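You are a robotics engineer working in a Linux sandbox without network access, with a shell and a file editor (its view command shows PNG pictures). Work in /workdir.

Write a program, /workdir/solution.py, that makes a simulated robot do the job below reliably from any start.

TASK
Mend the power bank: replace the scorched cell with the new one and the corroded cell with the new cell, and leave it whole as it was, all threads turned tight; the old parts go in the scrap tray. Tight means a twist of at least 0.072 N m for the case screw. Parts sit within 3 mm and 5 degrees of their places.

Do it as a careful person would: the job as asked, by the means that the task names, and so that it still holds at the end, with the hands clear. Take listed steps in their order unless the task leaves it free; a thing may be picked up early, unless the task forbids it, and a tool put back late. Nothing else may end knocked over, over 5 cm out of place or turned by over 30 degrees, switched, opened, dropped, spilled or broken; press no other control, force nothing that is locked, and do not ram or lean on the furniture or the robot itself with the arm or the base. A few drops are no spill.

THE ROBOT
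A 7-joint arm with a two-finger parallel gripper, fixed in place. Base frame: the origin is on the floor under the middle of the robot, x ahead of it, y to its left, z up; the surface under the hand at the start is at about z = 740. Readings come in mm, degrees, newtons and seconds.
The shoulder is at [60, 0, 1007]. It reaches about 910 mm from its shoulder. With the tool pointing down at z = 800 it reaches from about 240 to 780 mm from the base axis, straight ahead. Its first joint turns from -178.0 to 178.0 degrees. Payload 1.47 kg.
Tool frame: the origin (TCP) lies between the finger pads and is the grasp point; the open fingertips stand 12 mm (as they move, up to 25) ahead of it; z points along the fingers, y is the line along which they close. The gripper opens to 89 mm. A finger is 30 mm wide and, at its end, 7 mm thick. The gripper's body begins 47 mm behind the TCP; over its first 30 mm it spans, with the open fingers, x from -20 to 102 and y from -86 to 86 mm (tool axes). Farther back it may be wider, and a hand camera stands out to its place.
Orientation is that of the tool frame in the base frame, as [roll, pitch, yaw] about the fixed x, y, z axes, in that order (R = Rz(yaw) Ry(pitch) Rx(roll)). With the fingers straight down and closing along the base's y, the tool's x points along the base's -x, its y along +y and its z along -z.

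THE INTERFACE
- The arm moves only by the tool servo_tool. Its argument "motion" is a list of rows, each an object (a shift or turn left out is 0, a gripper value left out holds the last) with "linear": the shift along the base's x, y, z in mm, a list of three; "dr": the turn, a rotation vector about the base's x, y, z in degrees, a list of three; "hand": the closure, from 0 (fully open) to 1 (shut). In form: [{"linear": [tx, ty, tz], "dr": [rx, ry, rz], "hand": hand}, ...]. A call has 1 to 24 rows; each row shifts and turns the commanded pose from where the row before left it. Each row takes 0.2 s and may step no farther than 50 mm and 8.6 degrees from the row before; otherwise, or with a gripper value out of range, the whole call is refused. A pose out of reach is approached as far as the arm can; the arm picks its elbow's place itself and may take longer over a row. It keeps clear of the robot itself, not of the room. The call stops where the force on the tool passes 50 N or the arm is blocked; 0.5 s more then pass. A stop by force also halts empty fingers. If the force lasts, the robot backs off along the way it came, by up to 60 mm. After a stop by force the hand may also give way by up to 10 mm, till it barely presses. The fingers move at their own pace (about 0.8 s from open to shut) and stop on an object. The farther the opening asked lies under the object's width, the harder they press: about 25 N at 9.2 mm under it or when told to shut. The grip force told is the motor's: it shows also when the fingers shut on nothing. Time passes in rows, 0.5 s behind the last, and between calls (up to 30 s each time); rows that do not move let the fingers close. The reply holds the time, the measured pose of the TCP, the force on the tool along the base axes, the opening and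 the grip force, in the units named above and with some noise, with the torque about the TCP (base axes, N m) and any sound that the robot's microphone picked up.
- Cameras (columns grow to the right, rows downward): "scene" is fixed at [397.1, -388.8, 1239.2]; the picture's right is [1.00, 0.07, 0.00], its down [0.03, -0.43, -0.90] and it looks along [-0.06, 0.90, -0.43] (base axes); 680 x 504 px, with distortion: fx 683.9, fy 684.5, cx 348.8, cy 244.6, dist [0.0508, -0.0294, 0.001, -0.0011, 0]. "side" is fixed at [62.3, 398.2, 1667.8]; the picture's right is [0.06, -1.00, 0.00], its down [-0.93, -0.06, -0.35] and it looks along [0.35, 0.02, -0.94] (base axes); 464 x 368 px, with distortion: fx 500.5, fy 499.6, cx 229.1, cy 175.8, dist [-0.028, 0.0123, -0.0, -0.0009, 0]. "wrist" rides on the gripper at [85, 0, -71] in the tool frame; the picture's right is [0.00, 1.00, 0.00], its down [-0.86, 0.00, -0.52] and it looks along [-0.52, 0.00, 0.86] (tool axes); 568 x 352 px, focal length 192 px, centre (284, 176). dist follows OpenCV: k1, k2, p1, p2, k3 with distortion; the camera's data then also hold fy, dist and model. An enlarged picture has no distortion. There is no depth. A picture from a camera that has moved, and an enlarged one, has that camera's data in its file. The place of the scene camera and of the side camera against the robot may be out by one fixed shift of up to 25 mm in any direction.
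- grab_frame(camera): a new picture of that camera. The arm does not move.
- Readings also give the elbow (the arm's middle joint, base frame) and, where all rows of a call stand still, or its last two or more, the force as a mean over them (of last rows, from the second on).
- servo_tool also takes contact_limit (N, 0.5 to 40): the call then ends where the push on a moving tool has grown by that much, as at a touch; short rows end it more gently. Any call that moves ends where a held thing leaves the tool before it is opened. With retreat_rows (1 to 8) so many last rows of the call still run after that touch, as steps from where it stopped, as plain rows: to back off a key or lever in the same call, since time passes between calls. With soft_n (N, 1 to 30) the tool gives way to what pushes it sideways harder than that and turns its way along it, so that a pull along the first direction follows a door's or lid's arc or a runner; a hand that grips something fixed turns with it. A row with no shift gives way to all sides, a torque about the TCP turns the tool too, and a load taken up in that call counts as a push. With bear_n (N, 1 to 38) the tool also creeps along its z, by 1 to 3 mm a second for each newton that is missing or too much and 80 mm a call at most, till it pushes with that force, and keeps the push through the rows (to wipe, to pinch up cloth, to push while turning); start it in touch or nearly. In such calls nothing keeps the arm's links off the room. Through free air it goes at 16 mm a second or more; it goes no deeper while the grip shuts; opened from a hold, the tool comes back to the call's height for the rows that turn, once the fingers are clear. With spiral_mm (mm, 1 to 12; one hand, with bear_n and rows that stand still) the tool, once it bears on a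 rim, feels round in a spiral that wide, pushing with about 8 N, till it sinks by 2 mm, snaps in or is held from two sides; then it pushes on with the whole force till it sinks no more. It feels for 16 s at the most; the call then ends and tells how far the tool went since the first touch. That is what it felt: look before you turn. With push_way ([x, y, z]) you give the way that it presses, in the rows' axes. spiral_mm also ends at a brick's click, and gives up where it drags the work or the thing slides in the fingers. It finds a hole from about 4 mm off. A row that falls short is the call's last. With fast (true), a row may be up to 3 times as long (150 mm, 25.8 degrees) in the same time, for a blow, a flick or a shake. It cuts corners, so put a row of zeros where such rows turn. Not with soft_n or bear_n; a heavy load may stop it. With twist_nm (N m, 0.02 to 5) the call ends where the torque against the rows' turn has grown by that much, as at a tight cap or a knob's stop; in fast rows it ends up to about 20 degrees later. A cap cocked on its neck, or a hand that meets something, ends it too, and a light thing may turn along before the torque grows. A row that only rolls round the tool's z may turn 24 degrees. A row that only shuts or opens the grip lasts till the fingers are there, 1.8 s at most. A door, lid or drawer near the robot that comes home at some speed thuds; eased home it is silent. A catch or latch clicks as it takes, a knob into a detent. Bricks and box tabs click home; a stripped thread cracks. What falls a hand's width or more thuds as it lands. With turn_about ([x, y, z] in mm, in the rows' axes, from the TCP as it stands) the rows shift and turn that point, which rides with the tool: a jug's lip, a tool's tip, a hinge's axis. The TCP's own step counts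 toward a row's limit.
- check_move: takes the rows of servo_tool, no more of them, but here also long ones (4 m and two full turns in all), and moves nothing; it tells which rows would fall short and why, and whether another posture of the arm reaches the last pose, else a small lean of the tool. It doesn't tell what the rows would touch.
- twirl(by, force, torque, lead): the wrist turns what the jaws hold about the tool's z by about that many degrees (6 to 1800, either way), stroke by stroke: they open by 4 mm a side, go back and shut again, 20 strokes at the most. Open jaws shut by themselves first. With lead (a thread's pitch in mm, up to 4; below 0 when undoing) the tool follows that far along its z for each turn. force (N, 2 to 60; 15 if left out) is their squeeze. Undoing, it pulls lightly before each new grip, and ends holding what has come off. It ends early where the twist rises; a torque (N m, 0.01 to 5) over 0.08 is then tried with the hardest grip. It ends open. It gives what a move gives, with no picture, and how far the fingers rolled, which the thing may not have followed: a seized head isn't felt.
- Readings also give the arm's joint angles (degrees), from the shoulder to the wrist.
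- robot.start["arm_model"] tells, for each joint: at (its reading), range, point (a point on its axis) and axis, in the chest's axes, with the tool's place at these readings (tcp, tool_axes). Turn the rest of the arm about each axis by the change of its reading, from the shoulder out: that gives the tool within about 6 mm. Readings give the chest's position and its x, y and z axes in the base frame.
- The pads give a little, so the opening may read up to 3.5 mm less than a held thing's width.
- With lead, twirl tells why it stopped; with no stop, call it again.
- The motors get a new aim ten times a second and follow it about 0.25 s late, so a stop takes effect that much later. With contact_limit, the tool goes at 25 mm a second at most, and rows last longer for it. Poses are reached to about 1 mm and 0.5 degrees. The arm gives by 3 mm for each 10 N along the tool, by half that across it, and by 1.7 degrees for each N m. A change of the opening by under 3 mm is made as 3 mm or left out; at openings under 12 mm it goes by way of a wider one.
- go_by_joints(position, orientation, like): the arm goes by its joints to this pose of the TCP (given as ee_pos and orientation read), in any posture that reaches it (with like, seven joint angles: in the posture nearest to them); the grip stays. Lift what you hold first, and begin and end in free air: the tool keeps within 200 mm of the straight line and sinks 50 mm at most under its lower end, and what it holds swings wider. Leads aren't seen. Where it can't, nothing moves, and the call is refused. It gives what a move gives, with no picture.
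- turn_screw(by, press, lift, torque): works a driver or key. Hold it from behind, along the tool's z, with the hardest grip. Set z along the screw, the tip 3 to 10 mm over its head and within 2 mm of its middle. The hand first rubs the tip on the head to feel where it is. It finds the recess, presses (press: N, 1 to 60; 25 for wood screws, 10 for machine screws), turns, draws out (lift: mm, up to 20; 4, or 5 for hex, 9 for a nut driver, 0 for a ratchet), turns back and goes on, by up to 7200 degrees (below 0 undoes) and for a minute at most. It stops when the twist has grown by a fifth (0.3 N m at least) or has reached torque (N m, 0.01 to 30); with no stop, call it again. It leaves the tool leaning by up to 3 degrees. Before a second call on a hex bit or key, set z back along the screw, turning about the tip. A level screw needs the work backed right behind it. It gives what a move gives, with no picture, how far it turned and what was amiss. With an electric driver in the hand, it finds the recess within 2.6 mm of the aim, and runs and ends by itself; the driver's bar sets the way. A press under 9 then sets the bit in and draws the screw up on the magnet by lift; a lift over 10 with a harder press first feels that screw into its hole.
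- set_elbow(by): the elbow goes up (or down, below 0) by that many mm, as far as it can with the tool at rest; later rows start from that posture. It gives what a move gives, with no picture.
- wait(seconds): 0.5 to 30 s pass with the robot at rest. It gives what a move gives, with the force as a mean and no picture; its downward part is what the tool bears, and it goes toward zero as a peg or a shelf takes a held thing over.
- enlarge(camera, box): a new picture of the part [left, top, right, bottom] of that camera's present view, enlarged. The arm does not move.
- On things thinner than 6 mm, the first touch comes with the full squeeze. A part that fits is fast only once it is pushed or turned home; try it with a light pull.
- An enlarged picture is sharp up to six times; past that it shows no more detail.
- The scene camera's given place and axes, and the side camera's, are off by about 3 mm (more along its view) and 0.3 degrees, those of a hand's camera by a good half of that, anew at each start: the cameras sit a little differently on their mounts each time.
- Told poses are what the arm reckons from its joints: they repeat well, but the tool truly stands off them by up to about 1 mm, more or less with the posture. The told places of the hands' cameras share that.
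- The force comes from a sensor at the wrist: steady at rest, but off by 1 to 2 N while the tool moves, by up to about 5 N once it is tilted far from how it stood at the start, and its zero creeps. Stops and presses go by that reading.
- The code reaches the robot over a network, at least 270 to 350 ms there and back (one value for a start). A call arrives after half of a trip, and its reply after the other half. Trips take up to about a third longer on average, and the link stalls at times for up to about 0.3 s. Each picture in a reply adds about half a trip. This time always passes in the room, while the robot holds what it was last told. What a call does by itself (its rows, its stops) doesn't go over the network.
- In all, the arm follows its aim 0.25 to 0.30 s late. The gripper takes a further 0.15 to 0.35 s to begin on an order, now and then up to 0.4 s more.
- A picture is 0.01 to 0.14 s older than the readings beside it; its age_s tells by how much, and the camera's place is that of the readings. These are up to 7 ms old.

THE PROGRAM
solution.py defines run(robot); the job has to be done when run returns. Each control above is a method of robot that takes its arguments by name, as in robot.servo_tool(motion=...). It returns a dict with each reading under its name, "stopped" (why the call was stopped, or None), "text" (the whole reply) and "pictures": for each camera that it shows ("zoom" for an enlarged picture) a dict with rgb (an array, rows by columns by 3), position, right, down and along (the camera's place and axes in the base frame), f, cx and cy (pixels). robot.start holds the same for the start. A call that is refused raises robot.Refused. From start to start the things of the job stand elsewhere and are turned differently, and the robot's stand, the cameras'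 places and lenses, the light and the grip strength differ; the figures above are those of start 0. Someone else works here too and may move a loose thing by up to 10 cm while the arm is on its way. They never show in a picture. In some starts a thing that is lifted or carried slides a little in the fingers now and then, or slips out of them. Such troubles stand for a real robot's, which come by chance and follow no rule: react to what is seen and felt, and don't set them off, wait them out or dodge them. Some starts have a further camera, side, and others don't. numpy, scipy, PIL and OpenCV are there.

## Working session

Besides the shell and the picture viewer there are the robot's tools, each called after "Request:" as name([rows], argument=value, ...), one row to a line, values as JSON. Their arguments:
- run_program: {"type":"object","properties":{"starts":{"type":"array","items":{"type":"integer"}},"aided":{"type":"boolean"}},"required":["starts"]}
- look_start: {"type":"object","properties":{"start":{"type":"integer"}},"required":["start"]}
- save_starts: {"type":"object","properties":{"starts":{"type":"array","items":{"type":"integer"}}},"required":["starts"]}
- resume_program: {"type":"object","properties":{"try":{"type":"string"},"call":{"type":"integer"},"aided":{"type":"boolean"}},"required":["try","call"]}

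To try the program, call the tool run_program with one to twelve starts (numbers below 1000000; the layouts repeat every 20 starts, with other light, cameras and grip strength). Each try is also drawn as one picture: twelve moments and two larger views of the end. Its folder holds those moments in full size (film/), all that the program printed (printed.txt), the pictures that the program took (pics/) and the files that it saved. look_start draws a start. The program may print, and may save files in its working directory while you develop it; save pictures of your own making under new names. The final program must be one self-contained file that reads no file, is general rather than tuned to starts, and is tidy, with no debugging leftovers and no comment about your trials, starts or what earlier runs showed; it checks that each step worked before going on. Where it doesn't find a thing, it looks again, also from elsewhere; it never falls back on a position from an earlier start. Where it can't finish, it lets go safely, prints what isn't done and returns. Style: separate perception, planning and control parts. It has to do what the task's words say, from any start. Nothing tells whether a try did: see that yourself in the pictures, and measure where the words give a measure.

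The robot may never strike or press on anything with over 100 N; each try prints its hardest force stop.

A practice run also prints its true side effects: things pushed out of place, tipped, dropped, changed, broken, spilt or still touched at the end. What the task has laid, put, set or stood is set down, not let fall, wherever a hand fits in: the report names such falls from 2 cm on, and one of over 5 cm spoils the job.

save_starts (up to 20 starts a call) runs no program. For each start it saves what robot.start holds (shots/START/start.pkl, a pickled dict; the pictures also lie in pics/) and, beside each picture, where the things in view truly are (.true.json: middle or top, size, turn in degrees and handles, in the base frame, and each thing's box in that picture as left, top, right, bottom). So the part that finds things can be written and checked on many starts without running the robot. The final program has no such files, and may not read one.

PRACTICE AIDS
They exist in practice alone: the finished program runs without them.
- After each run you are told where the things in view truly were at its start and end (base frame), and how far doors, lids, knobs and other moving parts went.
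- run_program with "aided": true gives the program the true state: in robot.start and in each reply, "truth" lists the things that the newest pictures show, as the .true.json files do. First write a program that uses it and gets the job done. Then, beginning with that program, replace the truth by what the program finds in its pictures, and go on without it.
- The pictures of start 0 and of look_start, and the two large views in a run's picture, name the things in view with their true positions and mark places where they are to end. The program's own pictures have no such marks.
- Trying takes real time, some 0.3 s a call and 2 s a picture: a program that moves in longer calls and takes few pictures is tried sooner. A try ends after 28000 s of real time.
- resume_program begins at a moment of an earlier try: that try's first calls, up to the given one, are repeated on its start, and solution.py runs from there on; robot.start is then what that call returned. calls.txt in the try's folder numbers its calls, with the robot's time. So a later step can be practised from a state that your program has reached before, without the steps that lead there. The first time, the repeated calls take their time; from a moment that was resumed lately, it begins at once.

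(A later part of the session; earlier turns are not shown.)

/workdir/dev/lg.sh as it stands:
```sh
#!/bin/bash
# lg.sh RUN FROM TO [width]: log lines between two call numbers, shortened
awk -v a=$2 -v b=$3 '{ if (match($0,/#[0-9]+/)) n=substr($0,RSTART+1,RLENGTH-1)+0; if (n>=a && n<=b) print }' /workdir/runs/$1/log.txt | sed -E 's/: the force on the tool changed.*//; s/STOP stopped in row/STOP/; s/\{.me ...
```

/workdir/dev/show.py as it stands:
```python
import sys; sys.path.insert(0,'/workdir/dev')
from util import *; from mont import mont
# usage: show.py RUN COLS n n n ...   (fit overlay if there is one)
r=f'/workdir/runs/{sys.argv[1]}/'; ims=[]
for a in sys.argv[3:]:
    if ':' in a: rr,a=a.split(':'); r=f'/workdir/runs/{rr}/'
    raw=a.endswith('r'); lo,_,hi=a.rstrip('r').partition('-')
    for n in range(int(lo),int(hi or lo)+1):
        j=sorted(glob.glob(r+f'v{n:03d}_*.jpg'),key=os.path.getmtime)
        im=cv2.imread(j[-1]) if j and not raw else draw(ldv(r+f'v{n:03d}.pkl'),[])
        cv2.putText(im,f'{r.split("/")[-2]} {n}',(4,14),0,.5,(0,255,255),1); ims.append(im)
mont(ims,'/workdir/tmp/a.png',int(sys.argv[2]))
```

Request:
run_program(starts=[20,21,23,25,26,27,28,29,30,31,32,33])

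```text
start 20: the program ran to its end; ended at 434 s after 206 calls; force stops 0; side effects: none; picture: runs/022_start20/film.png
truly, at the start (base frame, mm): lower case middle [378.0, 364.0, 789.0], turned -45.0 degrees; circuit board middle [378.0, 364.0, 824.0], turned -45.0 degrees; top cover middle [378.0, 364.0, 808.0], turned -45.0 degrees; cell middle [514.0, 189.0, 776.0], turned -45.0 degrees; cell middle [557.0, 146.0, 776.0], turned -45.0 degrees; case screw middle [336.0, 406.0, 833.0], turned -45.0 degrees; case screw middle [420.0, 322.0, 833.0], turned -45.0 degrees; scrap tray top [215.0, 542.0, 742.0], turned -50.0 degrees; scrap tray middle [215.0, 542.0, 755.0], turned -50.0 degrees
truly, at the end (base frame, mm): lower case middle [378.0, 364.0, 789.0], turned -45.0 degrees; circuit board middle [83.0, 521.0, 748.0], turned -45.0 degrees; top cover middle [198.0, 397.0, 768.0], turned -45.0 degrees; cell middle [348.0, 394.0, 782.0], turned -45.0 degrees; cell middle [514.0, 189.0, 776.0], turned -45.0 degrees; cell middle [378.0, 364.0, 782.0], turned -45.0 degrees; cell middle [557.0, 146.0, 776.0], turned -45.0 degrees; cell middle [408.0, 334.0, 782.0], turned -45.0 degrees; case screw middle [156.0, 439.0, 793.0], turned -167.0 degrees; case screw middle [240.0, 355.0, 793.0], turned -172.0 degrees; scorched cell middle [207.0, 562.0, 774.0], turned -45.0 degrees; corroded cell middle [393.0, 349.0, 782.0], turned -45.0 degrees; scrap tray top [215.0, 542.0, 742.0], turned -50.0 degrees; stubby screwdriver middle [578.0, 214.0, 792.0], turned -3.0 degrees
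#193 The new cell: the hand met something on its way.
#204 Stopped: the new cell is not to be found. Not done: replacing the scorched cell, replacing the corroded cell, closing the case, tightening the screws, the last check.

start 21: the program ran to its end; ended at 993 s after 448 calls; force stops 0; side effects: none; picture: runs/022_start21/film.png
truly, at the start (base frame, mm): lower case middle [555.0, 329.0, 789.0], turned -45.0 degrees; circuit board middle [555.0, 329.0, 824.0], turned -45.0 degrees; top cover middle [555.0, 329.0, 808.0], turned -45.0 degrees; cell middle [691.0, 153.0, 776.0], turned -45.0 degrees; cell middle [733.0, 111.0, 776.0], turned -45.0 degrees; case screw middle [513.0, 371.0, 833.0], turned -45.0 degrees; case screw middle [597.0, 287.0, 833.0], turned -45.0 degrees; scrap tray top [438.0, 504.0, 742.0], turned -78.0 degrees
truly, at the end (base frame, mm): lower case middle [555.0, 329.0, 789.0], turned -45.0 degrees; circuit board middle [556.0, 329.0, 824.0], turned -45.0 degrees; top cover middle [556.0, 329.0, 808.0], turned -45.0 degrees; cell middle [540.0, 344.0, 782.0], turned -45.0 degrees; cell middle [570.0, 315.0, 782.0], turned -44.0 degrees; case screw middle [513.0, 371.0, 833.0], turned 167.0 degrees; case screw middle [597.0, 287.0, 833.0], turned 166.0 degrees; scorched cell middle [436.0, 529.0, 774.0], turned -37.0 degrees; corroded cell middle [445.0, 486.0, 774.0], turned -45.0 degrees; scrap tray top [438.0, 504.0, 742.0], turned -78.0 degrees; stubby screwdriver middle [572.0, 229.0, 764.0], turned -119.0 degrees; scrap tray middle [438.0, 504.0, 755.0], turned -78.0 degrees; leaflet middle [797.0, 518.0, 873.0], turned -52.0 degrees
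#433 The screwdriver: it does not go into its place.
#446 Stopped: the screwdriver is not to be found. Not done: tightening the screws, the last check.

start 23: the program ran to its end; ended at 1003 s after 444 calls; force stops 0; side effects: pb driver on the floor; picture: runs/022_start23/film.png
truly, at the start (base frame, mm): lower case middle [520.0, 223.0, 789.0], turned -45.0 degrees; circuit board middle [520.0, 223.0, 824.0], turned -45.0 degrees; top cover middle [520.0, 223.0, 808.0], turned -45.0 degrees; cell middle [655.0, 47.0, 776.0], turned -45.0 degrees; cell middle [698.0, 5.0, 776.0], turned -45.0 degrees; case screw middle [478.0, 265.0, 833.0], turned -45.0 degrees; case screw middle [562.0, 181.0, 833.0], turned -45.0 degrees; scrap tray top [361.0, 444.0, 742.0], turned -57.0 degrees; scrap tray middle [361.0, 444.0, 755.0], turned -57.0 degrees; leaflet middle [735.0, 413.0, 873.0], turned -35.0 degrees
truly, at the end (base frame, mm): lower case middle [520.0, 223.0, 789.0], turned -45.0 degrees; circuit board middle [520.0, 222.0, 824.0], turned -45.0 degrees; top cover middle [520.0, 223.0, 808.0], turned -45.0 degrees; cell middle [505.0, 238.0, 782.0], turned -45.0 degrees; cell middle [535.0, 208.0, 782.0], turned -45.0 degrees; case screw middle [478.0, 265.0, 833.0], turned 163.0 degrees; case screw middle [562.0, 181.0, 833.0], turned 176.0 degrees; corroded cell middle [373.0, 425.0, 774.0], turned -55.0 degrees; scrap tray top [361.0, 444.0, 742.0], turned -57.0 degrees; leaflet middle [735.0, 413.0, 873.0], turned -35.0 degrees; scrap tray middle [361.0, 444.0, 755.0], turned -57.0 degrees
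#429 The screwdriver: it does not go into its place.
#442 Stopped: the screwdriver is not to be found. Not done: tightening the screws, the last check.

start 25: the program ran to its end; ended at 941 s after 424 calls; force stops 0; side effects: none; picture: runs/022_start25/film.png
truly, at the start (base frame, mm): lower case middle [449.0, 223.0, 789.0], turned -45.0 degrees; circuit board middle [449.0, 223.0, 824.0], turned -45.0 degrees; top cover middle [449.0, 223.0, 808.0], turned -45.0 degrees; cell middle [585.0, 47.0, 776.0], turned -45.0 degrees; cell middle [627.0, 5.0, 776.0], turned -45.0 degrees; case screw middle [407.0, 265.0, 833.0], turned -45.0 degrees; case screw middle [491.0, 181.0, 833.0], turned -45.0 degrees; scrap tray top [277.0, 476.0, 742.0], turned -65.0 degrees; stubby screwdriver middle [648.0, 72.0, 792.0], turned -3.0 degrees; leaflet middle [666.0, 481.0, 873.0], turned -38.0 degrees
truly, at the end (base frame, mm): lower case middle [450.0, 223.0, 789.0], turned -45.0 degrees; circuit board middle [449.0, 223.0, 824.0], turned -45.0 degrees; top cover middle [450.0, 223.0, 808.0], turned -45.0 degrees; cell middle [435.0, 237.0, 782.0], turned -45.0 degrees; cell middle [465.0, 208.0, 782.0], turned -45.0 degrees; case screw middle [408.0, 265.0, 833.0], turned 172.0 degrees; case screw middle [492.0, 180.0, 833.0], turned 164.0 degrees; scorched cell middle [265.0, 498.0, 774.0], turned -45.0 degrees; corroded cell middle [284.0, 458.0, 774.0], turned -45.0 degrees; scrap tray top [277.0, 476.0, 742.0], turned -65.0 degrees; stubby screwdriver middle [649.0, 72.0, 792.0], turned -14.0 degrees; scrap tray middle [277.0, 476.0, 755.0], turned -65.0 degrees; leaflet middle [666.0, 481.0, 873.0], turned -38.0 degrees

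start 26: the program ran to its end; ended at 652 s after 299 calls; force stops 0; side effects: none; picture: runs/022_start26/film.png
truly, at the start (base frame, mm): lower case middle [484.0, 258.0, 789.0], turned -45.0 degrees; circuit board middle [484.0, 258.0, 824.0], turned -45.0 degrees; top cover middle [484.0, 258.0, 808.0], turned -45.0 degrees; cell middle [620.0, 83.0, 776.0], turned -45.0 degrees; cell middle [663.0, 40.0, 776.0], turned -45.0 degrees; case screw middle [442.0, 300.0, 833.0], turned -45.0 degrees; case screw middle [526.0, 216.0, 833.0], turned -45.0 degrees; scrap tray top [297.0, 389.0, 742.0], turned -63.0 degrees; scrap tray middle [297.0, 389.0, 755.0], turned -63.0 degrees
truly, at the end (base frame, mm): lower case middle [484.0, 258.0, 789.0], turned -45.0 degrees; circuit board middle [399.0, 206.0, 748.0], turned -45.0 degrees; top cover middle [514.0, 71.0, 768.0], turned -45.0 degrees; cell middle [454.0, 288.0, 782.0], turned -45.0 degrees; cell middle [469.0, 273.0, 782.0], turned -45.0 degrees; cell middle [484.0, 258.0, 782.0], turned -45.0 degrees; cell middle [499.0, 243.0, 782.0], turned -45.0 degrees; cell middle [514.0, 228.0, 782.0], turned -45.0 degrees; case screw middle [472.0, 114.0, 793.0], turned -166.0 degrees; case screw middle [556.0, 29.0, 793.0], turned -165.0 degrees; scorched cell middle [286.0, 407.0, 774.0], turned -45.0 degrees; corroded cell middle [306.0, 367.0, 774.0], turned -45.0 degrees; scrap tray top [297.0, 389.0, 742.0], turned -63.0 degrees; scrap tray middle [297.0, 389.0, 755.0], turned -63.0 degrees; stubby screwdriver middle [684.0, 107.0, 792.0], turned -3.0 degrees; leaflet middle [700.0, 422.0, 873.0], turned -33.0 degrees
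#284 The board: it does not go into its place.
#297 Stopped: the board is not to be found. Not done: closing the case, tightening the screws, the last check.

start 27: the program ran to its end; ended at 494 s after 234 calls; force stops 0; side effects: none; picture: runs/022_start27/film.png
truly, at the start (base frame, mm): lower case middle [449.0, 223.0, 789.0], turned -45.0 degrees; circuit board middle [449.0, 223.0, 824.0], turned -45.0 degrees; top cover middle [449.0, 223.0, 808.0], turned -45.0 degrees; cell middle [585.0, 47.0, 776.0], turned -45.0 degrees; cell middle [627.0, 5.0, 776.0], turned -45.0 degrees; case screw middle [407.0, 265.0, 833.0], turned -45.0 degrees; case screw middle [491.0, 181.0, 833.0], turned -45.0 degrees; scrap tray top [284.0, 467.0, 742.0], turned -81.0 degrees; stubby screwdriver middle [648.0, 72.0, 792.0], turned -3.0 degrees
truly, at the end (base frame, mm): lower case middle [450.0, 223.0, 789.0], turned -45.0 degrees; circuit board middle [480.0, 40.0, 748.0], turned -45.0 degrees; top cover middle [281.0, 269.0, 768.0], turned -45.0 degrees; cell middle [420.0, 252.0, 782.0], turned -45.0 degrees; cell middle [595.0, -74.0, 772.0], turned -47.0 degrees; cell middle [449.0, 222.0, 782.0], turned -39.0 degrees; cell middle [627.0, 5.0, 776.0], turned -45.0 degrees; cell middle [480.0, 193.0, 782.0], turned -45.0 degrees; case screw middle [239.0, 311.0, 793.0], turned -168.0 degrees; case screw middle [323.0, 226.0, 793.0], turned -166.0 degrees; scorched cell middle [281.0, 492.0, 774.0], turned -45.0 degrees; corroded cell middle [465.0, 208.0, 782.0], turned -45.0 degrees; scrap tray top [284.0, 467.0, 742.0], turned -81.0 degrees; stubby screwdriver middle [648.0, 72.0, 792.0], turned -3.0 degrees
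#217 The new cell: it does not go into its place.
#232 Stopped: the new cell is not to be found. Not done: replacing the scorched cell, replacing the corroded cell, closing the case, tightening the screws, the last check.

start 28: the program ran to its end; ended at 581 s after 273 calls; force stops 0; side effects: none; picture: runs/022_start28/film.png
truly, at the start (base frame, mm): lower case middle [520.0, 223.0, 789.0], turned -45.0 degrees; circuit board middle [520.0, 223.0, 824.0], turned -45.0 degrees; top cover middle [520.0, 223.0, 808.0], turned -45.0 degrees; cell middle [655.0, 47.0, 776.0], turned -45.0 degrees; cell middle [698.0, 5.0, 776.0], turned -45.0 degrees; case screw middle [478.0, 265.0, 833.0], turned -45.0 degrees; case screw middle [562.0, 181.0, 833.0], turned -45.0 degrees; scrap tray top [358.0, 298.0, 742.0], turned -69.0 degrees
truly, at the end (base frame, mm): lower case middle [519.0, 222.0, 789.0], turned -45.0 degrees; circuit board middle [283.0, 455.0, 748.0], turned -45.0 degrees; top cover middle [549.0, 40.0, 768.0], turned -45.0 degrees; cell middle [489.0, 252.0, 782.0], turned -45.0 degrees; cell middle [504.0, 237.0, 782.0], turned -45.0 degrees; cell middle [519.0, 222.0, 782.0], turned -45.0 degrees; cell middle [664.0, -75.0, 772.0], turned -45.0 degrees; cell middle [549.0, 193.0, 782.0], turned -45.0 degrees; case screw middle [508.0, 82.0, 793.0], turned -166.0 degrees; case screw middle [592.0, -3.0, 793.0], turned -165.0 degrees; scorched cell middle [352.0, 317.0, 774.0], turned -45.0 degrees; corroded cell middle [369.0, 276.0, 774.0], turned -45.0 degrees; scrap tray top [358.0, 298.0, 742.0], turned -69.0 degrees; stubby screwdriver middle [719.0, 72.0, 792.0], turned -3.0 degrees
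#257 The new cell: it does not go into its place.
#271 Stopped: the new cell is not to be found. Not done: replacing the corroded cell, closing the case, tightening the screws, the last check.

start 29: the program ran to its end; ended at 664 s after 314 calls; force stops 0; side effects: none; picture: runs/022_start29/film.png
truly, at the start (base frame, mm): lower case middle [378.0, 293.0, 789.0], turned -45.0 degrees; circuit board middle [378.0, 293.0, 824.0], turned -45.0 degrees; top cover middle [378.0, 293.0, 808.0], turned -45.0 degrees; cell middle [514.0, 118.0, 776.0], turned -45.0 degrees; cell middle [557.0, 76.0, 776.0], turned -45.0 degrees; case screw middle [336.0, 335.0, 833.0], turned -45.0 degrees; case screw middle [420.0, 251.0, 833.0], turned -45.0 degrees; scrap tray top [171.0, 437.0, 742.0], turned -54.0 degrees; stubby screwdriver middle [578.0, 143.0, 792.0], turned -3.0 degrees
truly, at the end (base frame, mm): lower case middle [379.0, 293.0, 789.0], turned -45.0 degrees; circuit board middle [378.0, 293.0, 824.0], turned -45.0 degrees; top cover middle [373.0, 159.0, 768.0], turned -45.0 degrees; cell middle [349.0, 323.0, 782.0], turned -45.0 degrees; cell middle [364.0, 308.0, 782.0], turned -45.0 degrees; cell middle [378.0, 293.0, 782.0], turned -45.0 degrees; cell middle [394.0, 278.0, 782.0], turned -45.0 degrees; cell middle [408.0, 263.0, 782.0], turned -45.0 degrees; case screw middle [331.0, 201.0, 793.0], turned -167.0 degrees; case screw middle [415.0, 116.0, 793.0], turned -168.0 degrees; scorched cell middle [157.0, 456.0, 774.0], turned -45.0 degrees; corroded cell middle [183.0, 420.0, 774.0], turned -45.0 degrees; scrap tray top [171.0, 437.0, 742.0], turned -54.0 degrees; stubby screwdriver middle [578.0, 143.0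, 792.0], turned -3.0 degrees; scrap tray middle [171.0, 437.0, 755.0], turned -54.0 degrees
#299 The cover: it does not go into its place.
#312 Stopped: the cover is not to be found. Not done: closing the case, tightening the screws, the last check.

start 30: the program ran to its end; ended at 396 s after 180 calls; force stops 0; side effects: none; picture: runs/022_start30/film.png
truly, at the start (base frame, mm): lower case middle [414.0, 399.0, 789.0], turned -45.0 degrees; top cover middle [414.0, 399.0, 808.0], turned -45.0 degrees; cell middle [549.0, 224.0, 776.0], turned -45.0 degrees; cell middle [592.0, 182.0, 776.0], turned -45.0 degrees; case screw middle [372.0, 442.0, 833.0], turned -45.0 degrees; case screw middle [456.0, 357.0, 833.0], turned -45.0 degrees; scrap tray top [331.0, 709.0, 742.0], turned -76.0 degrees; stubby screwdriver middle [613.0, 249.0, 792.0], turned -3.0 degrees
truly, at the end (base frame, mm): lower case middle [413.0, 399.0, 789.0], turned -45.0 degrees; circuit board middle [443.0, 218.0, 748.0], turned -45.0 degrees; top cover middle [243.0, 442.0, 768.0], turned -44.0 degrees; cell middle [383.0, 429.0, 782.0], turned -45.0 degrees; cell middle [549.0, 224.0, 776.0], turned -45.0 degrees; cell middle [413.0, 399.0, 782.0], turned -45.0 degrees; cell middle [592.0, 182.0, 776.0], turned -45.0 degrees; cell middle [443.0, 370.0, 782.0], turned -45.0 degrees; case screw middle [200.0, 484.0, 793.0], turned -167.0 degrees; case screw middle [285.0, 401.0, 793.0], turned -169.0 degrees; scorched cell middle [230.0, 522.0, 748.0], turned 162.0 degrees; corroded cell middle [428.0, 385.0, 782.0], turned -45.0 degrees; scrap tray top [331.0, 709.0, 742.0], turned -76.0 degrees; scrap tray middle [331.0, 709.0, 755.0], turned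 -76.0 degrees; leaflet middle [641.0, 562.0, 873.0], turned -48.0 degrees
#166 The scorched cell: it slipped out of the fingers.
#178 Stopped: the scorched cell is not to be found. Not done: replacing the scorched cell, replacing the corroded cell, closing the case, tightening the screws, the last check.

start 31: the program ran to its end; ended at 964 s after 418 calls; force stops 0; side effects: none; picture: runs/022_start31/film.png
truly, at the start (base frame, mm): lower case middle [378.0, 293.0, 789.0], turned -45.0 degrees; circuit board middle [378.0, 293.0, 824.0], turned -45.0 degrees; top cover middle [378.0, 293.0, 808.0], turned -45.0 degrees; cell middle [514.0, 118.0, 776.0], turned -45.0 degrees; cell middle [557.0, 76.0, 776.0], turned -45.0 degrees; case screw middle [336.0, 335.0, 833.0], turned -45.0 degrees; case screw middle [420.0, 251.0, 833.0], turned -45.0 degrees; scrap tray top [282.0, 452.0, 742.0], turned -11.0 degrees; stubby screwdriver middle [578.0, 143.0, 792.0], turned -3.0 degrees; leaflet middle [590.0, 459.0, 873.0], turned -37.0 degrees; scrap tray middle [282.0, 452.0, 755.0], turned -11.0 degrees
truly, at the end (base frame, mm): lower case middle [379.0, 293.0, 789.0], turned -45.0 degrees; circuit board middle [379.0, 293.0, 824.0], turned -45.0 degrees; top cover middle [379.0, 293.0, 808.0], turned -46.0 degrees; cell middle [364.0, 309.0, 782.0], turned -46.0 degrees; cell middle [394.0, 278.0, 782.0], turned -45.0 degrees; case screw middle [337.0, 335.0, 833.0], turned 167.0 degrees; case screw middle [421.0, 251.0, 833.0], turned 148.0 degrees; scorched cell middle [258.0, 454.0, 774.0], turned -45.0 degrees; corroded cell middle [301.0, 447.0, 774.0], turned -45.0 degrees; scrap tray top [282.0, 452.0, 742.0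], turned -11.0 degrees; scrap tray middle [282.0, 452.0, 755.0], turned -11.0 degrees; stubby screwdriver middle [578.0, 143.0, 792.0], turned -19.0 degrees; leaflet middle [590.0, 459.0, 873.0], turned -37.0 degrees

start 32: the program ran to its end; ended at 465 s after 218 calls; force stops 0; side effects: none; picture: runs/022_start32/film.png
truly, at the start (base frame, mm): lower case middle [425.0, -110.0, 789.0], turned -90.0 degrees; circuit board middle [425.0, -110.0, 824.0], turned -90.0 degrees; top cover middle [425.0, -110.0, 808.0], turned -90.0 degrees; cell middle [397.0, -330.0, 776.0], turned -90.0 degrees; cell middle [397.0, -390.0, 776.0], turned -90.0 degrees; case screw middle [425.0, -51.0, 833.0], turned -90.0 degrees; case screw middle [425.0, -170.0, 833.0], turned -90.0 degrees; scrap tray top [500.0, 202.0, 742.0], turned -118.0 degrees; stubby screwdriver middle [460.0, -357.0, 792.0], turned -48.0 degrees
truly, at the end (base frame, mm): lower case middle [425.0, -110.0, 789.0], turned -90.0 degrees; circuit board middle [320.0, -261.0, 748.0], turned -90.0 degrees; top cover middle [340.0, 43.0, 768.0], turned -91.0 degrees; cell middle [425.0, -67.0, 782.0], turned -90.0 degrees; cell middle [425.0, -88.0, 782.0], turned -90.0 degrees; cell middle [425.0, -110.0, 782.0], turned -90.0 degrees; cell middle [397.0, -390.0, 776.0], turned -90.0 degrees; cell middle [425.0, -152.0, 782.0], turned -90.0 degrees; case screw middle [341.0, 102.0, 793.0], turned 138.0 degrees; case screw middle [340.0, -16.0, 793.0], turned 150.0 degrees; scorched cell middle [511.0, 223.0, 774.0], turned -90.0 degrees; corroded cell middle [425.0, -131.0, 782.0], turned -79.0 degrees; scrap tray top [500.0, 202.0, 742.0], turned -118.0 degrees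; stubby screwdriver middle [460.0, -357.0, 792.0], turned -48.0 degrees; leaflet middle [732.0, -102.0, 873.0], turned -86.0 degrees; scrap tray middle [500.0, 202.0, 755.0], turned -118.0 degrees
#205 The corroded cell: it slipped out of the fingers.
#216 Stopped: the corroded cell is not to be found. Not done: replacing the corroded cell, closing the case, tightening the screws, the last check.

start 33: the program ran to its end; ended at 953 s after 411 calls; force stops 0; side effects: none; picture: runs/022_start33/film.png
truly, at the start (base frame, mm): lower case middle [414.0, 258.0, 789.0], turned -45.0 degrees; circuit board middle [414.0, 258.0, 824.0], turned -45.0 degrees; top cover middle [414.0, 258.0, 808.0], turned -45.0 degrees; cell middle [549.0, 83.0, 776.0], turned -45.0 degrees; cell middle [592.0, 40.0, 776.0], turned -45.0 degrees; case screw middle [456.0, 216.0, 833.0], turned -45.0 degrees; scrap tray top [167.0, 468.0, 742.0], turned -71.0 degrees; stubby screwdriver middle [613.0, 108.0, 792.0], turned -3.0 degrees
truly, at the end (base frame, mm): lower case middle [414.0, 258.0, 789.0], turned -45.0 degrees; circuit board middle [414.0, 258.0, 824.0], turned -45.0 degrees; top cover middle [415.0, 258.0, 808.0], turned -45.0 degrees; cell middle [399.0, 273.0, 782.0], turned -45.0 degrees; cell middle [429.0, 243.0, 782.0], turned -45.0 degrees; case screw middle [372.0, 300.0, 833.0], turned 175.0 degrees; case screw middle [456.0, 216.0, 833.0], turned 170.0 degrees; scorched cell middle [163.0, 488.0, 774.0], turned -45.0 degrees; corroded cell middle [177.0, 446.0, 774.0], turned -45.0 degrees; scrap tray top [167.0, 468.0, 742.0], turned -71.0 degrees; stubby screwdriver middle [614.0, 107.0, 792.0], turned -27.0 degrees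; leaflet middle [564.0, 481.0, 873.0], turned -32.0 degrees; scrap tray middle [167.0, 468.0, 755.0], turned -71.0 degrees
```

```bash
cd /workdir && echo == 20; dev/lg.sh 022_start20 180 196 200; echo == 27;  dev/lg.sh 022_start27 178 220 170
```

```text
== 20
 #180 pic v022 glance_at_tray<scrap<replace f 192
 search find_tray<glance_at_tray<scrap v022 [(0.56, '[-259.16 0.58 24.01] y90.0 t[0. 0.]')]
 fit find_tray<glance_at_tray<scrap ['v022'] x [-3.97 4.65 0. 0. 0. -4.04] share 0.46
 > fit_pose ['[-263.8 -3.39 0.01] y85.9 t[0. 0.]', 0.45588235294117646]
#181 384s carry<put<scrap [-262.25 18.13 83.7] y180.0 t[-0.1 -0.2] F [0.1 -0.1 0.1] Tz 0.0 g 16.1 23.8 
#182 385s lower<put<scrap [-261.83 18.27 83.9] y180.0 t[-0.1 -0.2] F [0.1 0.1 0.3] Tz 0.0 g 16.1 24.2 
#183 388s feel<lower<put [-261.62 19.05 72.1] y180.0 t[-0.1 -0.2] F [0.4 0.2 1.] Tz 0.0 g 16.1 24.5 STOP 14
#184 390s open<release<put [-261.69 18.98 72.] y180.0 t[-0.1 -0.1] F [0.2 0.4 0.7] Tz 0.0 g 27.9 0.1 
#185 392s rise<release<put [-261.97 18.41 106.1] y180.0 t[-0.1 -0.2] F [0.1 0.3 0.4] Tz -0.01 g 27.9 0.1 
 #186 pic v023 sight<put<scrap f 850
 fit sight<put<scrap ['v023'] x [0.93 -0.49 0. 0. -0. -0.] share 0.99
 > fit_pose ['[-261.23 18.86 2.01] y-0.0 t[0. -0.]', 0.9854014598540146]
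#187 394s go<look_at_case<mount [-261.83 18.84 144.] y180.0 t[-0.1 -0.1] F [-0.1 0.2 0.4] Tz -0.01 g 27.9 0.0 
#188 398s go<look_at_case<mount [-0.32 -60.47 150.2] y90.3 t[0.1 -0.1] F [0. 0.3 0.6] Tz 0.01 g 27.9 0.0 
 #189 pic v024 look_at_case<mount<replace f 422
 fit find_case<look_at_case<mount ['v024'] x [0.24 -0.05 0. -0. -0. 0.] share 0.82
 > fit_pose ['[0.32 -0.61 0.01] y0.1 t[-0. 0.]', 0.8181818181818182]
 > choose_hold [('hold', array([-0., -0., 70.]), 0), '[220.14 -60.05 4.] y-0.2 t[0. 0.]', '[-20.88 -0.65 10.01] y0.1 t[0. 0.]']
#190 402s go<pick<mount [220.01 -60.33 108.4] y-179.9 t[0.1 0.3] F [0.1 0.1 0.4] Tz 0.0 g 27.9 0.1 
 #191 pic v025 sight<pick<mount f 853
 fit sight<pick<mount ['v025'] x [0.25 -0.42 0. 0. -0. -0.] share 0.57
 > fit_pose ['[220.62 -60.17 4.] y-0.2 t[0. -0.]', 0.5681818181818182]
#192 404s pick<mount<replace [220.65 -59.56 108.1] y-179.9 t[0.1 0.3] F [-0.1 0.1 0.5] Tz 0.0 g 27.9 0.0 
#193 406s pick<mount<replace [220.36 -60.12 86.3] y-179.9 t[0.1 0.3] F [0. 0.3 1.5] Tz 0.0 g 27.9 0.1 STOP 7
!!! The new cell: the hand met something on its way.
#194 407s open<let_go<mount [220.51 -59.98 86.3] y-179.9 t[0.1 0.3] F [-0.1 0.4 1.] Tz 0.0 g 27.9 0.1 
#195 410s rise<let_go<mount [220.58 -60.19 144.1] y-179.9 t[0.1 0.3] F [0.3 0.1 0.4] Tz -0.01 g 27.9 0.0 
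#196 412s go<hunt<mount [206.22 -60.4 169.6] y179.7 t[-0.2 -0.3] F [0.2 0.4 0.5] Tz 0.01 g 88.3 0.1 
== 27
 #178 pic v023 sight<pick<mount f 852
 fit sight<pick<mount ['v023'] x [-0.04 0.61 0. -0. -0. 0.] share 1.00
 > fit_pose ['[219.85 -28.52 3.99] y-0.0 t[-0. 0.]', 1.0]
#179 388s pick<mount<replace [219.96 -28.67 108.4] y-179.9 t[-0. 0.1] F [0.3 0. -0.1] Tz -0.01 g 28.1 0.0 
#180 390s pick<mount<replace [219.89 -28.74 77.2] y-179.9 t[-0. 0.1] F [0.5 -0.1 0.5] Tz -0.01 g 28.1 0.0 
#181 392s pick<mount<replace [220.38 -28.1 74.] y-179.9 t[-0. 0.1] F [0.1 -0.1 0.] Tz -0.01 g 28.1 0.0 
#182 393s open<shut<grasp [220.31 -28.17 73.9] y-179.9 t[-0. 0.1] F [0.4 0. 0.2] Tz -0.01 g 15.9 22.9 
#183 395s rise<pick<mount [219.89 -28.46 81.2] y-179.9 t[-0. 0.1] F [0.5 -0.5 -0.4] Tz -0.01 g 15.9 22.7 
#184 400s carry<mount<replace [-21.01 -54.85 119.9] y-179.9 t[-0. 0.1] F [0.4 -0.3 -0.5] Tz -0.01 g 15.9 23.2 
 #185 pic v024 in_hand<check_grip<mount f 637
 fit in_hand<check_grip<mount ['v024'] x [-3.65 -0.03 4.19 -0. 5.29 -0.] share 0.87
 > fit_pose ['[-23.14 -54.91 45.67] y0.1 t[5.3 0.1]', 0.8676470588235294]
#186 403s carry<put<mount [-25.99 0.44 125.7] y-179.6 t[-5.2 -0.2] F [0.4 -0.1 -0.8] Tz 0.0 g 15.9 22.9 
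#187 405s lower<put<mount [-25.92 0.23 125.7] y-179.6 t[-5.2 -0.2] F [0.5 -0.1 -0.5] Tz 0.0 g 15.9 22.6 
#188 408s feel<lower<put [-25.57 -0.12 115.4] y-179.6 t[-5.2 -0.2] F [0.3 -0.4 0.] Tz 0.0 g 15.9 23.5 STOP 11
#189 409s rise<lower<put [-25.57 -0.4 120.7] y-179.6 t[-5.2 -0.2] F [0.3 -0.4 -0.6] Tz 0.0 g 15.9 22.9 
 #190 pic v025 in_hand<check_grip<lower f 633
 fit in_hand<check_grip<lower ['v025'] x [-1.77 -0.04 3.62 0. 11.64 0.] share 0.86
 > fit_pose ['[-31.61 -0.27 44.06] y0.5 t[11.8 -0.1]', 0.8554216867469879]
#191 411s lower<put<mount [-31.79 -0.13 120.8] y-179.7 t[-17. -0.3] F [-1.3 0.3 -0.2] Tz 0.02 g 15.9 22.7 
#192 413s feel<lower<put [-31.58 0.09 113.7] y-179.7 t[-17. -0.2] F [-0.1 -0.4 0.3] Tz 0.04 g 15.9 23.0 STOP 8
#193 415s rise<lower<put [-31.51 -0.27 118.4] y-179.7 t[-17.1 -0.2] F [0.6 0.1 -0.6] Tz 0.01 g 15.9 22.8 
#194 416s lower<put<mount [-31.51 -0.27 118.3] y-179.7 t[-17.1 -0.2] F [0.5 0.1 -0.4] Tz 0.01 g 15.9 23.5 
#195 418s feel<lower<put [-32.21 -0.55 113.7] y-179.7 t[-17.1 -0.2] F [0.1 0.2 0.] Tz 0.0 g 15.9 22.8 STOP 6
#196 419s rise<lower<put [-32. -0.34 119.] y-179.7 t[-17.1 -0.2] F [0.6 0. -0.5] Tz 0.01 g 15.9 22.8 
#197 421s lower<put<mount [-30.73 0.51 118.5] y-179.5 t[-16.6 0.4] F [-1.1 0.2 -0.1] Tz 0.0 g 15.9 23.0 
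#198 423s feel<lower<put [-30.02 0.79 113.9] y-179.5 t[-16.8 0.4] F [-0.4 0.1 0.1] Tz 0.02 g 15.9 22.7 STOP 6
#199 424s rise<lower<put [-29.95 0.16 118.8] y-179.5 t[-16.8 0.4] F [0.6 0.1 -0.4] Tz 0.0 g 15.9 22.7 
#200 425s lower<put<mount [-31.22 -1.82 118.6] y-179.7 t[-17. -0.2] F [0.6 0.1 -0.1] Tz 0.0 g 15.9 22.7 
#201 428s feel<lower<put [-31.58 -1.33 114.] y-179.7 t[-17. -0.2] F [0.1 0.4 0.1] Tz 0.02 g 15.9 23.1 STOP 7
#202 429s rise<lower<put [-31.51 -1.26 118.6] y-179.7 t[-17. -0.2] F [0.6 0.1 -0.2] Tz 0.01 g 15.9 23.6 
#203 430s lower<put<mount [-30.73 0.65 118.8] y-179.7 t[-17. -0.2] F [0.2 0.1 -0.3] Tz 0.01 g 15.9 23.0 
#204 432s feel<lower<put [-30.87 0.65 113.7] y-179.7 t[-17. -0.1] F [0.4 0. 0.4] Tz 0.01 g 15.9 22.9 STOP 7
#205 434s rise<lower<put [-30.87 0.65 118.9] y-179.7 t[-17. -0.2] F [0.6 -0.3 -0.8] Tz 0.03 g 15.9 23.0 
#206 435s lower<put<mount [-33.7 -0.62 118.9] y-179.7 t[-17. -0.2] F [0.4 0.4 -0.3] Tz -0.01 g 15.9 23.0 
#207 437s feel<lower<put [-33.35 -0.98 113.5] y-179.7 t[-17. -0.2] F [-0.1 -0. 0.4] Tz 0.02 g 15.9 22.8 STOP 7
#208 438s rise<lower<put [-33.27 -0.62 118.8] y-179.7 t[-17. -0.2] F [0.9 0.1 -0.8] Tz 0.01 g 15.9 23.0 
#209 440s lower<put<mount [-29.46 0.79 118.6] y-179.6 t[-16.9 -0.2] F [-0.8 -0. 0.] Tz 0.0 g 15.9 22.9 
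#210 442s feel<lower<put [-29.17 0.37 114.4] y-179.7 t[-16.9 -0.1] F [0.1 0.1 0.2] Tz 0.03 g 15.9 23.0 STOP 6
#211 443s rise<lower<put [-29.25 0.3 119.3] y-179.7 t[-16.9 -0.1] F [0.5 0.1 -0.8] Tz 0.02 g 15.9 23.3 
#212 444s lower<put<mount [-33.06 0.72 119.] y-179.7 t[-16.9 -0.1] F [0.3 -0.1 -0.8] Tz 0.02 g 15.9 22.8 
#213 446s feel<lower<put [-32.85 0.93 113.9] y-179.7 t[-16.9 -0.1] F [0.7 0. -0.7] Tz 0.01 g 15.9 22.9 STOP 7
#214 448s rise<lower<put [-32.64 1. 119.4] y-179.7 t[-16.9 -0.1] F [0.8 -0.1 -0.7] Tz 0.02 g 15.9 22.5 
#215 449s lower<put<mount [-29.1 -0.97 119.1] y-179.7 t[-16.8 -0.1] F [-0.4 0.3 -0.7] Tz 0.01 g 15.9 23.0 
#216 451s feel<lower<put [-29.32 -0.76 114.2] y-179.7 t[-16.9 -0.1] F [0.4 0.1 0.1] Tz 0.02 g 15.9 23.1 STOP 7
#217 453s rise<lower<put [-29.31 -1.04 119.3] y-179.7 t[-16.9 -0.1] F [0.1 0.2 -0.3] Tz 0.01 g 15.9 22.6 
!!! The new cell: it does not go into its place.
#218 458s carry<let_go<mount [226.15 -92.23 103.4] y-179.7 t[-16.9 -0.1] F [0.2 0.2 -0.3] Tz 0.02 g 15.9 23.0 
#219 461s carry<let_go<mount [298.43 -108.02 88.4] y-179.7 t[-16.9 -0.1] F [0.4 -0.1 -0.7] Tz 0.03 g 15.9 23.0 
#220 464s feel<let_go<mount [297.93 -107.39 75.4] y-179.7 t[-16.9 -0.1] F [0.2 0.2 0.4] Tz 0.01 g 15.9 22.9 STOP 13
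```

```bash
cd /workdir && python3 dev/show.py 022_start20 2 25 022_start27:24-25 022_start20:7; grep -n "holder" runs/022_start20/log.txt | cut -c1-220
```

```text
15:  search spot_holder<survey<prepare v005 [(0.7, '[240.42   0.76  15.  ] y-177.0 t[0. 0.]')]
31:#19 38s go<look_at_holder<prepare [ -0.28   0.35 143.7 ] y90.0 t[-0.3 -0.1] F [ 0.1 -0.2  0. ] T [0.028, 0.014, 0.0] g 15.2 0.0 q7 3  
32:#20 42s go<look_at_holder<prepare [241.79 -58.23 190.  ] y93.2 t[ 0.2 -0.1] F [0.  0.3 0. ] T [-0.028, 0.0, 0.0] g 15.2 0.0 q7 -31  
33:  #21 pic v009 look_at_holder<prepare f 423
34:  search find_holder<look_at_holder<prepare v009 [(0.42, '[252.52 -34.42  30.  ] y180.0 t[0. 0.]')]
35:  fit find_holder<look_at_holder<prepare ['v009'] x [ 2.3  -2.29 -0.    0.   -0.   -0.12] share 0.53
```

View /workdir/tmp/a.png

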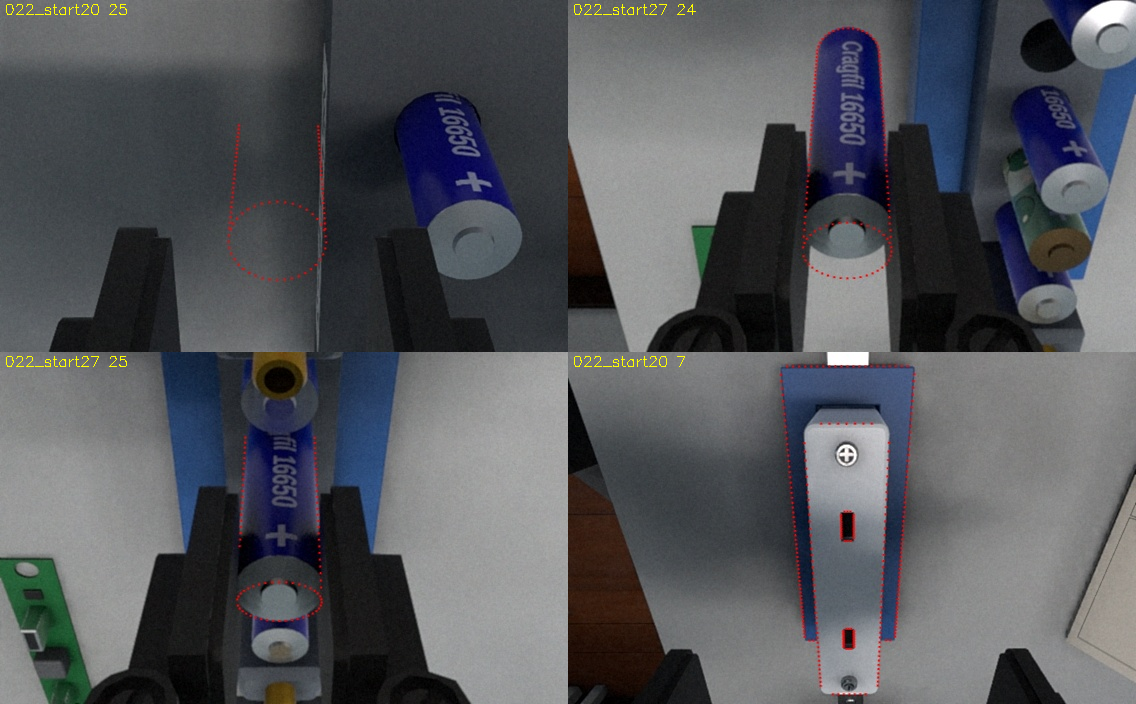

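```bash
cd /workdir && echo == 28; dev/lg.sh 022_start28 221 232 150; echo == 26;  dev/lg.sh 022_start26 244 262 150; echo == 29;  dev/lg.sh 022_start29 260 277 150
```

```text
== 28
#221 478s pick<mount<replace [280.28 -26.78 74.1] y179.8 t[0. 0.1] F [0.1 -0.6 0.3] Tz 0.0 g 28.0 0.0 
#222 479s open<shut<grasp [280.28 -26.78 74.1] y179.8 t[0. 0.1] F [0.1 -0.8 0.3] Tz 0.0 g 16.0 22.2 
#223 481s rise<pick<mount [279.99 -26.07 81.] y179.8 t[0. 0.1] F [0.2 -0.6 -0.2] Tz 0.01 g 16.0 21.9 
#224 487s carry<mount<replace [21.63 -55.88 119.5] y-179.8 t[-0. 0.1] F [0.1 -0.8 -0.3] Tz 0.01 g 16.0 21.8 
 #225 pic v032 in_hand<check_grip<mount f 638
 fit in_hand<check_grip<mount ['v032'] x [-0.22 0.18 0.32 -0.3 0.32 0.] share 0.98
 > fit_pose ['[21.36 -54.73 49.63] y0.3 t[0.2 -0.3]', 0.9754098360655737]
#226 490s carry<put<mount [21.48 -0.44 121.8] y-179.8 t[-0.1 0.1] F [0.4 -0.7 -0.4] Tz 0.01 g 16.0 21.7 
#227 491s lower<put<mount [21.48 -0.58 121.9] y-179.8 t[-0.1 0.1] F [0.4 -0.7 -0.2] Tz 0.01 g 16.0 21.8 
#228 494s feel<lower<put [21.19 0.26 108.7] y-179.8 t[-0. 0.1] F [-0.1 -0.8 -0.1] Tz 0.01 g 16.0 22.4 STOP 13
#229 496s rise<lower<put [20.98 0.05 113.7] y-179.8 t[-0.1 0.1] F [0.1 -0.6 -0.2] Tz 0.01 g 16.0 22.3 
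 #230 pic v033 in_hand<check_grip<lower f 638
 fit in_hand<check_grip<lower ['v033'] x [0.8 0.15 -0.64 -0.15 0.1 0.] share 0.96
 > fit_pose ['[20.13 0.27 44.3] y0.3 t[0. -0.1]', 0.9555555555555556]
#231 498s lower<put<mount [22.12 -0.79 113.7] y-179.8 t[0.1 -0.4] F [0.1 -0.7 -0.2] Tz 0.01 g 16.0 21.5 
#232 500s feel<lower<put [21.76 -0.3 109.5] y-179.8 t[0.1 -0.4] F [-0.2 -0.5 0.3] Tz 0.01 g 16.0 21.8 STOP 6
== 26
 #244 pic v036 sight<pick<mount f 360
 fit sight<pick<mount ['v036'] x [-0.05 -0.19 -0. 0. 0. -0.02] share 1.00
 > fit_pose ['[322.63 -104. 0.21] y-0.2 t[0. 0.]', 1.0]
#245 542s pick<mount<close_case [322.73 -104.76 54.7] y179.9 t[0. 0.] F [0. 0. 0.2] Tz 0.0 g 24.8 0.0 
#246 544s pick<mount<close_case [322.8 -104.83 31.5] y179.9 t[0.1 -0.] F [-0.1 -0.3 0.2] Tz 0.0 g 24.8 0.1 
#247 546s pick<mount<close_case [322.59 -103.77 28.5] y179.9 t[0. 0.] F [-0. -0.1 0.3] Tz 0.0 g 24.8 0.1 
#248 547s open<shut<grasp [322.45 -103.77 28.5] y179.9 t[0. 0.] F [-0.1 -0.1 0.4] Tz 0.0 g 14.0 27.9 
#249 549s rise<pick<mount [322.1 -103.84 36.] y179.9 t[0. 0.] F [0. 0.3 0.] Tz 0.0 g 14.0 27.8 
#250 555s carry<mount<close_case [39.06 -174.34 40.] y179.9 t[0. 0.] F [0. 0.1 -0.3] Tz 0.01 g 14.0 27.6 
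#251 561s carry<mount<close_case [-0.05 -0.85 132.2] y179.9 t[0. 0.] F [0.1 -0.1 0.] Tz 0.0 g 14.0 27.9 
 #252 pic v037 in_hand<check_grip<mount f 316
 fit in_hand<check_grip<mount ['v037'] x [0.12 -0.07 -0.57 0.03 0.33 -0.03] share 0.93
 > fit_pose ['[-0.49 -1.13 104.72] y-0.1 t[0.4 0.1]', 0.9333333333333333]
#253 563s carry<put<mount [-0.13 -0.92 132.3] y179.9 t[0. 0.] F [0.1 -0. 0.] Tz 0.0 g 14.0 27.6 
#254 564s lower<put<mount [-1.4 -0.78 132.3] y-179.6 t[0. -0.] F [0.1 -0. -0.3] Tz 0.01 g 14.0 28.0 
#255 568s feel<lower<put [-0.9 -0.29 121.4] y-179.6 t[-0. 0.1] F [-0.1 0.1 0.8] Tz 0.01 g 14.0 27.9 STOP 11
#256 569s rise<lower<put [-1.12 -0.36 126.4] y-179.6 t[0. -0.] F [0.2 -0.2 -0.3] Tz 0.0 g 14.0 28.2 
 #257 pic v038 in_hand<check_grip<lower f 316
 fit in_hand<check_grip<lower ['v038'] x [0.15 -0.05 -0.42 0.01 0.21 -0.03] share 0.93
 > fit_pose ['[-0.97 -0.38 98.56] y0.4 t[0.2 0.]', 0.9333333333333333]
#258 571s lower<put<mount [-0.41 -1.49 126.2] y-179.6 t[0. -0.] F [0. 0. -0.5] Tz 0.01 g 14.0 27.9 
#259 573s feel<lower<put [-0.48 -0.71 121.3] y-179.6 t[0.1 0.] F [0.2 0.2 0.4] Tz 0.0 g 14.0 28.1 STOP 6
#260 574s rise<lower<put [-0.41 -0.78 126.4] y-179.6 t[0. -0.] F [0.4 0.1 0.1] Tz 0.0 g 14.0 27.5 
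#261 576s lower<put<mount [-1.75 -0.57 126.] y179.9 t[-0. -0.] F [0.3 -0.1 -0.1] Tz 0.0 g 14.0 27.9 
#262 578s feel<lower<put [-1.54 -0.22 121.3] y179.9 t[0. 0.1] F [-0. -0.1 0.8] Tz 0.0 g 14.0 27.7 STOP 7
== 29
#260 556s pick<mount<close_case [151.39 -109.52 103.8] y180.0 t[-0.1 0.2] F [-0.4 -0.2 0.] Tz 0.01 g 45.9 0.1 
#261 559s pick<mount<close_case [151.46 -109.3 58.3] y180.0 t[-0.1 0.2] F [-0.4 -0.2 0.1] Tz 0.0 g 45.9 0.1 
#262 560s pick<mount<close_case [151.6 -109.16 55.2] y180.0 t[-0.1 0.2] F [-0.3 -0.1 0.] Tz 0.01 g 45.9 0.0 
#263 563s open<shut<grasp [151.67 -109.09 55.4] y179.9 t[-0.1 0.2] F [-0.5 -0.6 1.2] Tz 0.03 g 32.1 28.4 
#264 564s rise<pick<mount [151.39 -109.52 62.3] y179.9 t[-0.1 0.2] F [-0.4 -0.1 -0.6] Tz 0.0 g 32.1 27.7 
#265 570s carry<mount<close_case [0.79 -7.66 158.2] y179.9 t[0.1 2.6] F [-0.9 -18.3 7.2] Tz -0.04 g 32.4 27.2 
#266 571s carry<mount<close_case [0.72 -7.45 158.4] y179.9 t[0.1 2.4] F [-0.6 -16.7 6.7] Tz -0.03 g 32.4 27.7 
 #267 pic v041 in_hand<check_grip<mount f 260
 fit in_hand<check_grip<mount ['v041'] x [-2.67 0.07 13.73 0.05 -0.45 -0.04] share 0.92
 > fit_pose ['[3.48 -10.11 89.59] y0.0 t[-0.3 2.4]', 0.9155844155844156]
#268 574s carry<put<mount [-2.53 6.69 174.1] y180.0 t[0.4 -2.6] F [-0.3 -0.1 -0.6] Tz 0.0 g 32.4 28.3 
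#269 575s lower<put<mount [-0.97 -0.66 173.9] y179.9 t[0.5 -0.1] F [-0.4 -0.1 -0.7] Tz 0.01 g 32.4 28.1 
#270 581s feel<lower<put [-1.61 -0.03 147.9] y179.9 t[0.4 -0.2] F [-0.2 -0.1 0.8] Tz 0.01 g 32.4 27.9 STOP 24
#271 582s rise<lower<put [-1.47 -0.31 152.8] y179.9 t[0.5 -0.1] F [-0.3 0.1 -0.5] Tz 0.0 g 32.4 27.4 
 #272 pic v042 in_hand<check_grip<lower f 287
 fit in_hand<check_grip<lower ['v042'] x [-0.13 0.04 0.2 0.01 -0.12 0.03] share 0.95
 > fit_pose ['[1.17 -0.25 83.44] y-0.1 t[-0.1 -0.1]', 0.9545454545454546]
#273 584s lower<put<mount [-1.89 -1.02 152.3] y-179.8 t[0.3 0.1] F [-0.4 0. -0.6] Tz 0.0 g 32.4 27.7 
#274 586s feel<lower<put [-2.11 -0.94 147.4] y-179.8 t[0.2 0.1] F [-0.1 0.1 0.6] Tz 0.02 g 32.4 27.9 STOP 8
#275 588s rise<lower<put [-2.18 -1.02 152.] y-179.8 t[0.3 0.1] F [-0.4 -0.1 -0.5] Tz 0.0 g 32.4 28.0 
#276 589s lower<put<mount [-3.8 -0.8 153.] y-179.8 t[0.3 0.1] F [-0.3 -0.1 -0.5] Tz 0.0 g 32.4 28.1 
#277 591s feel<lower<put [-3.31 0.12 147.7] y-179.8 t[0.2 0.1] F [-0.4 0. 0.8] Tz 0.0 g 32.4 27.3 STOP 7
```

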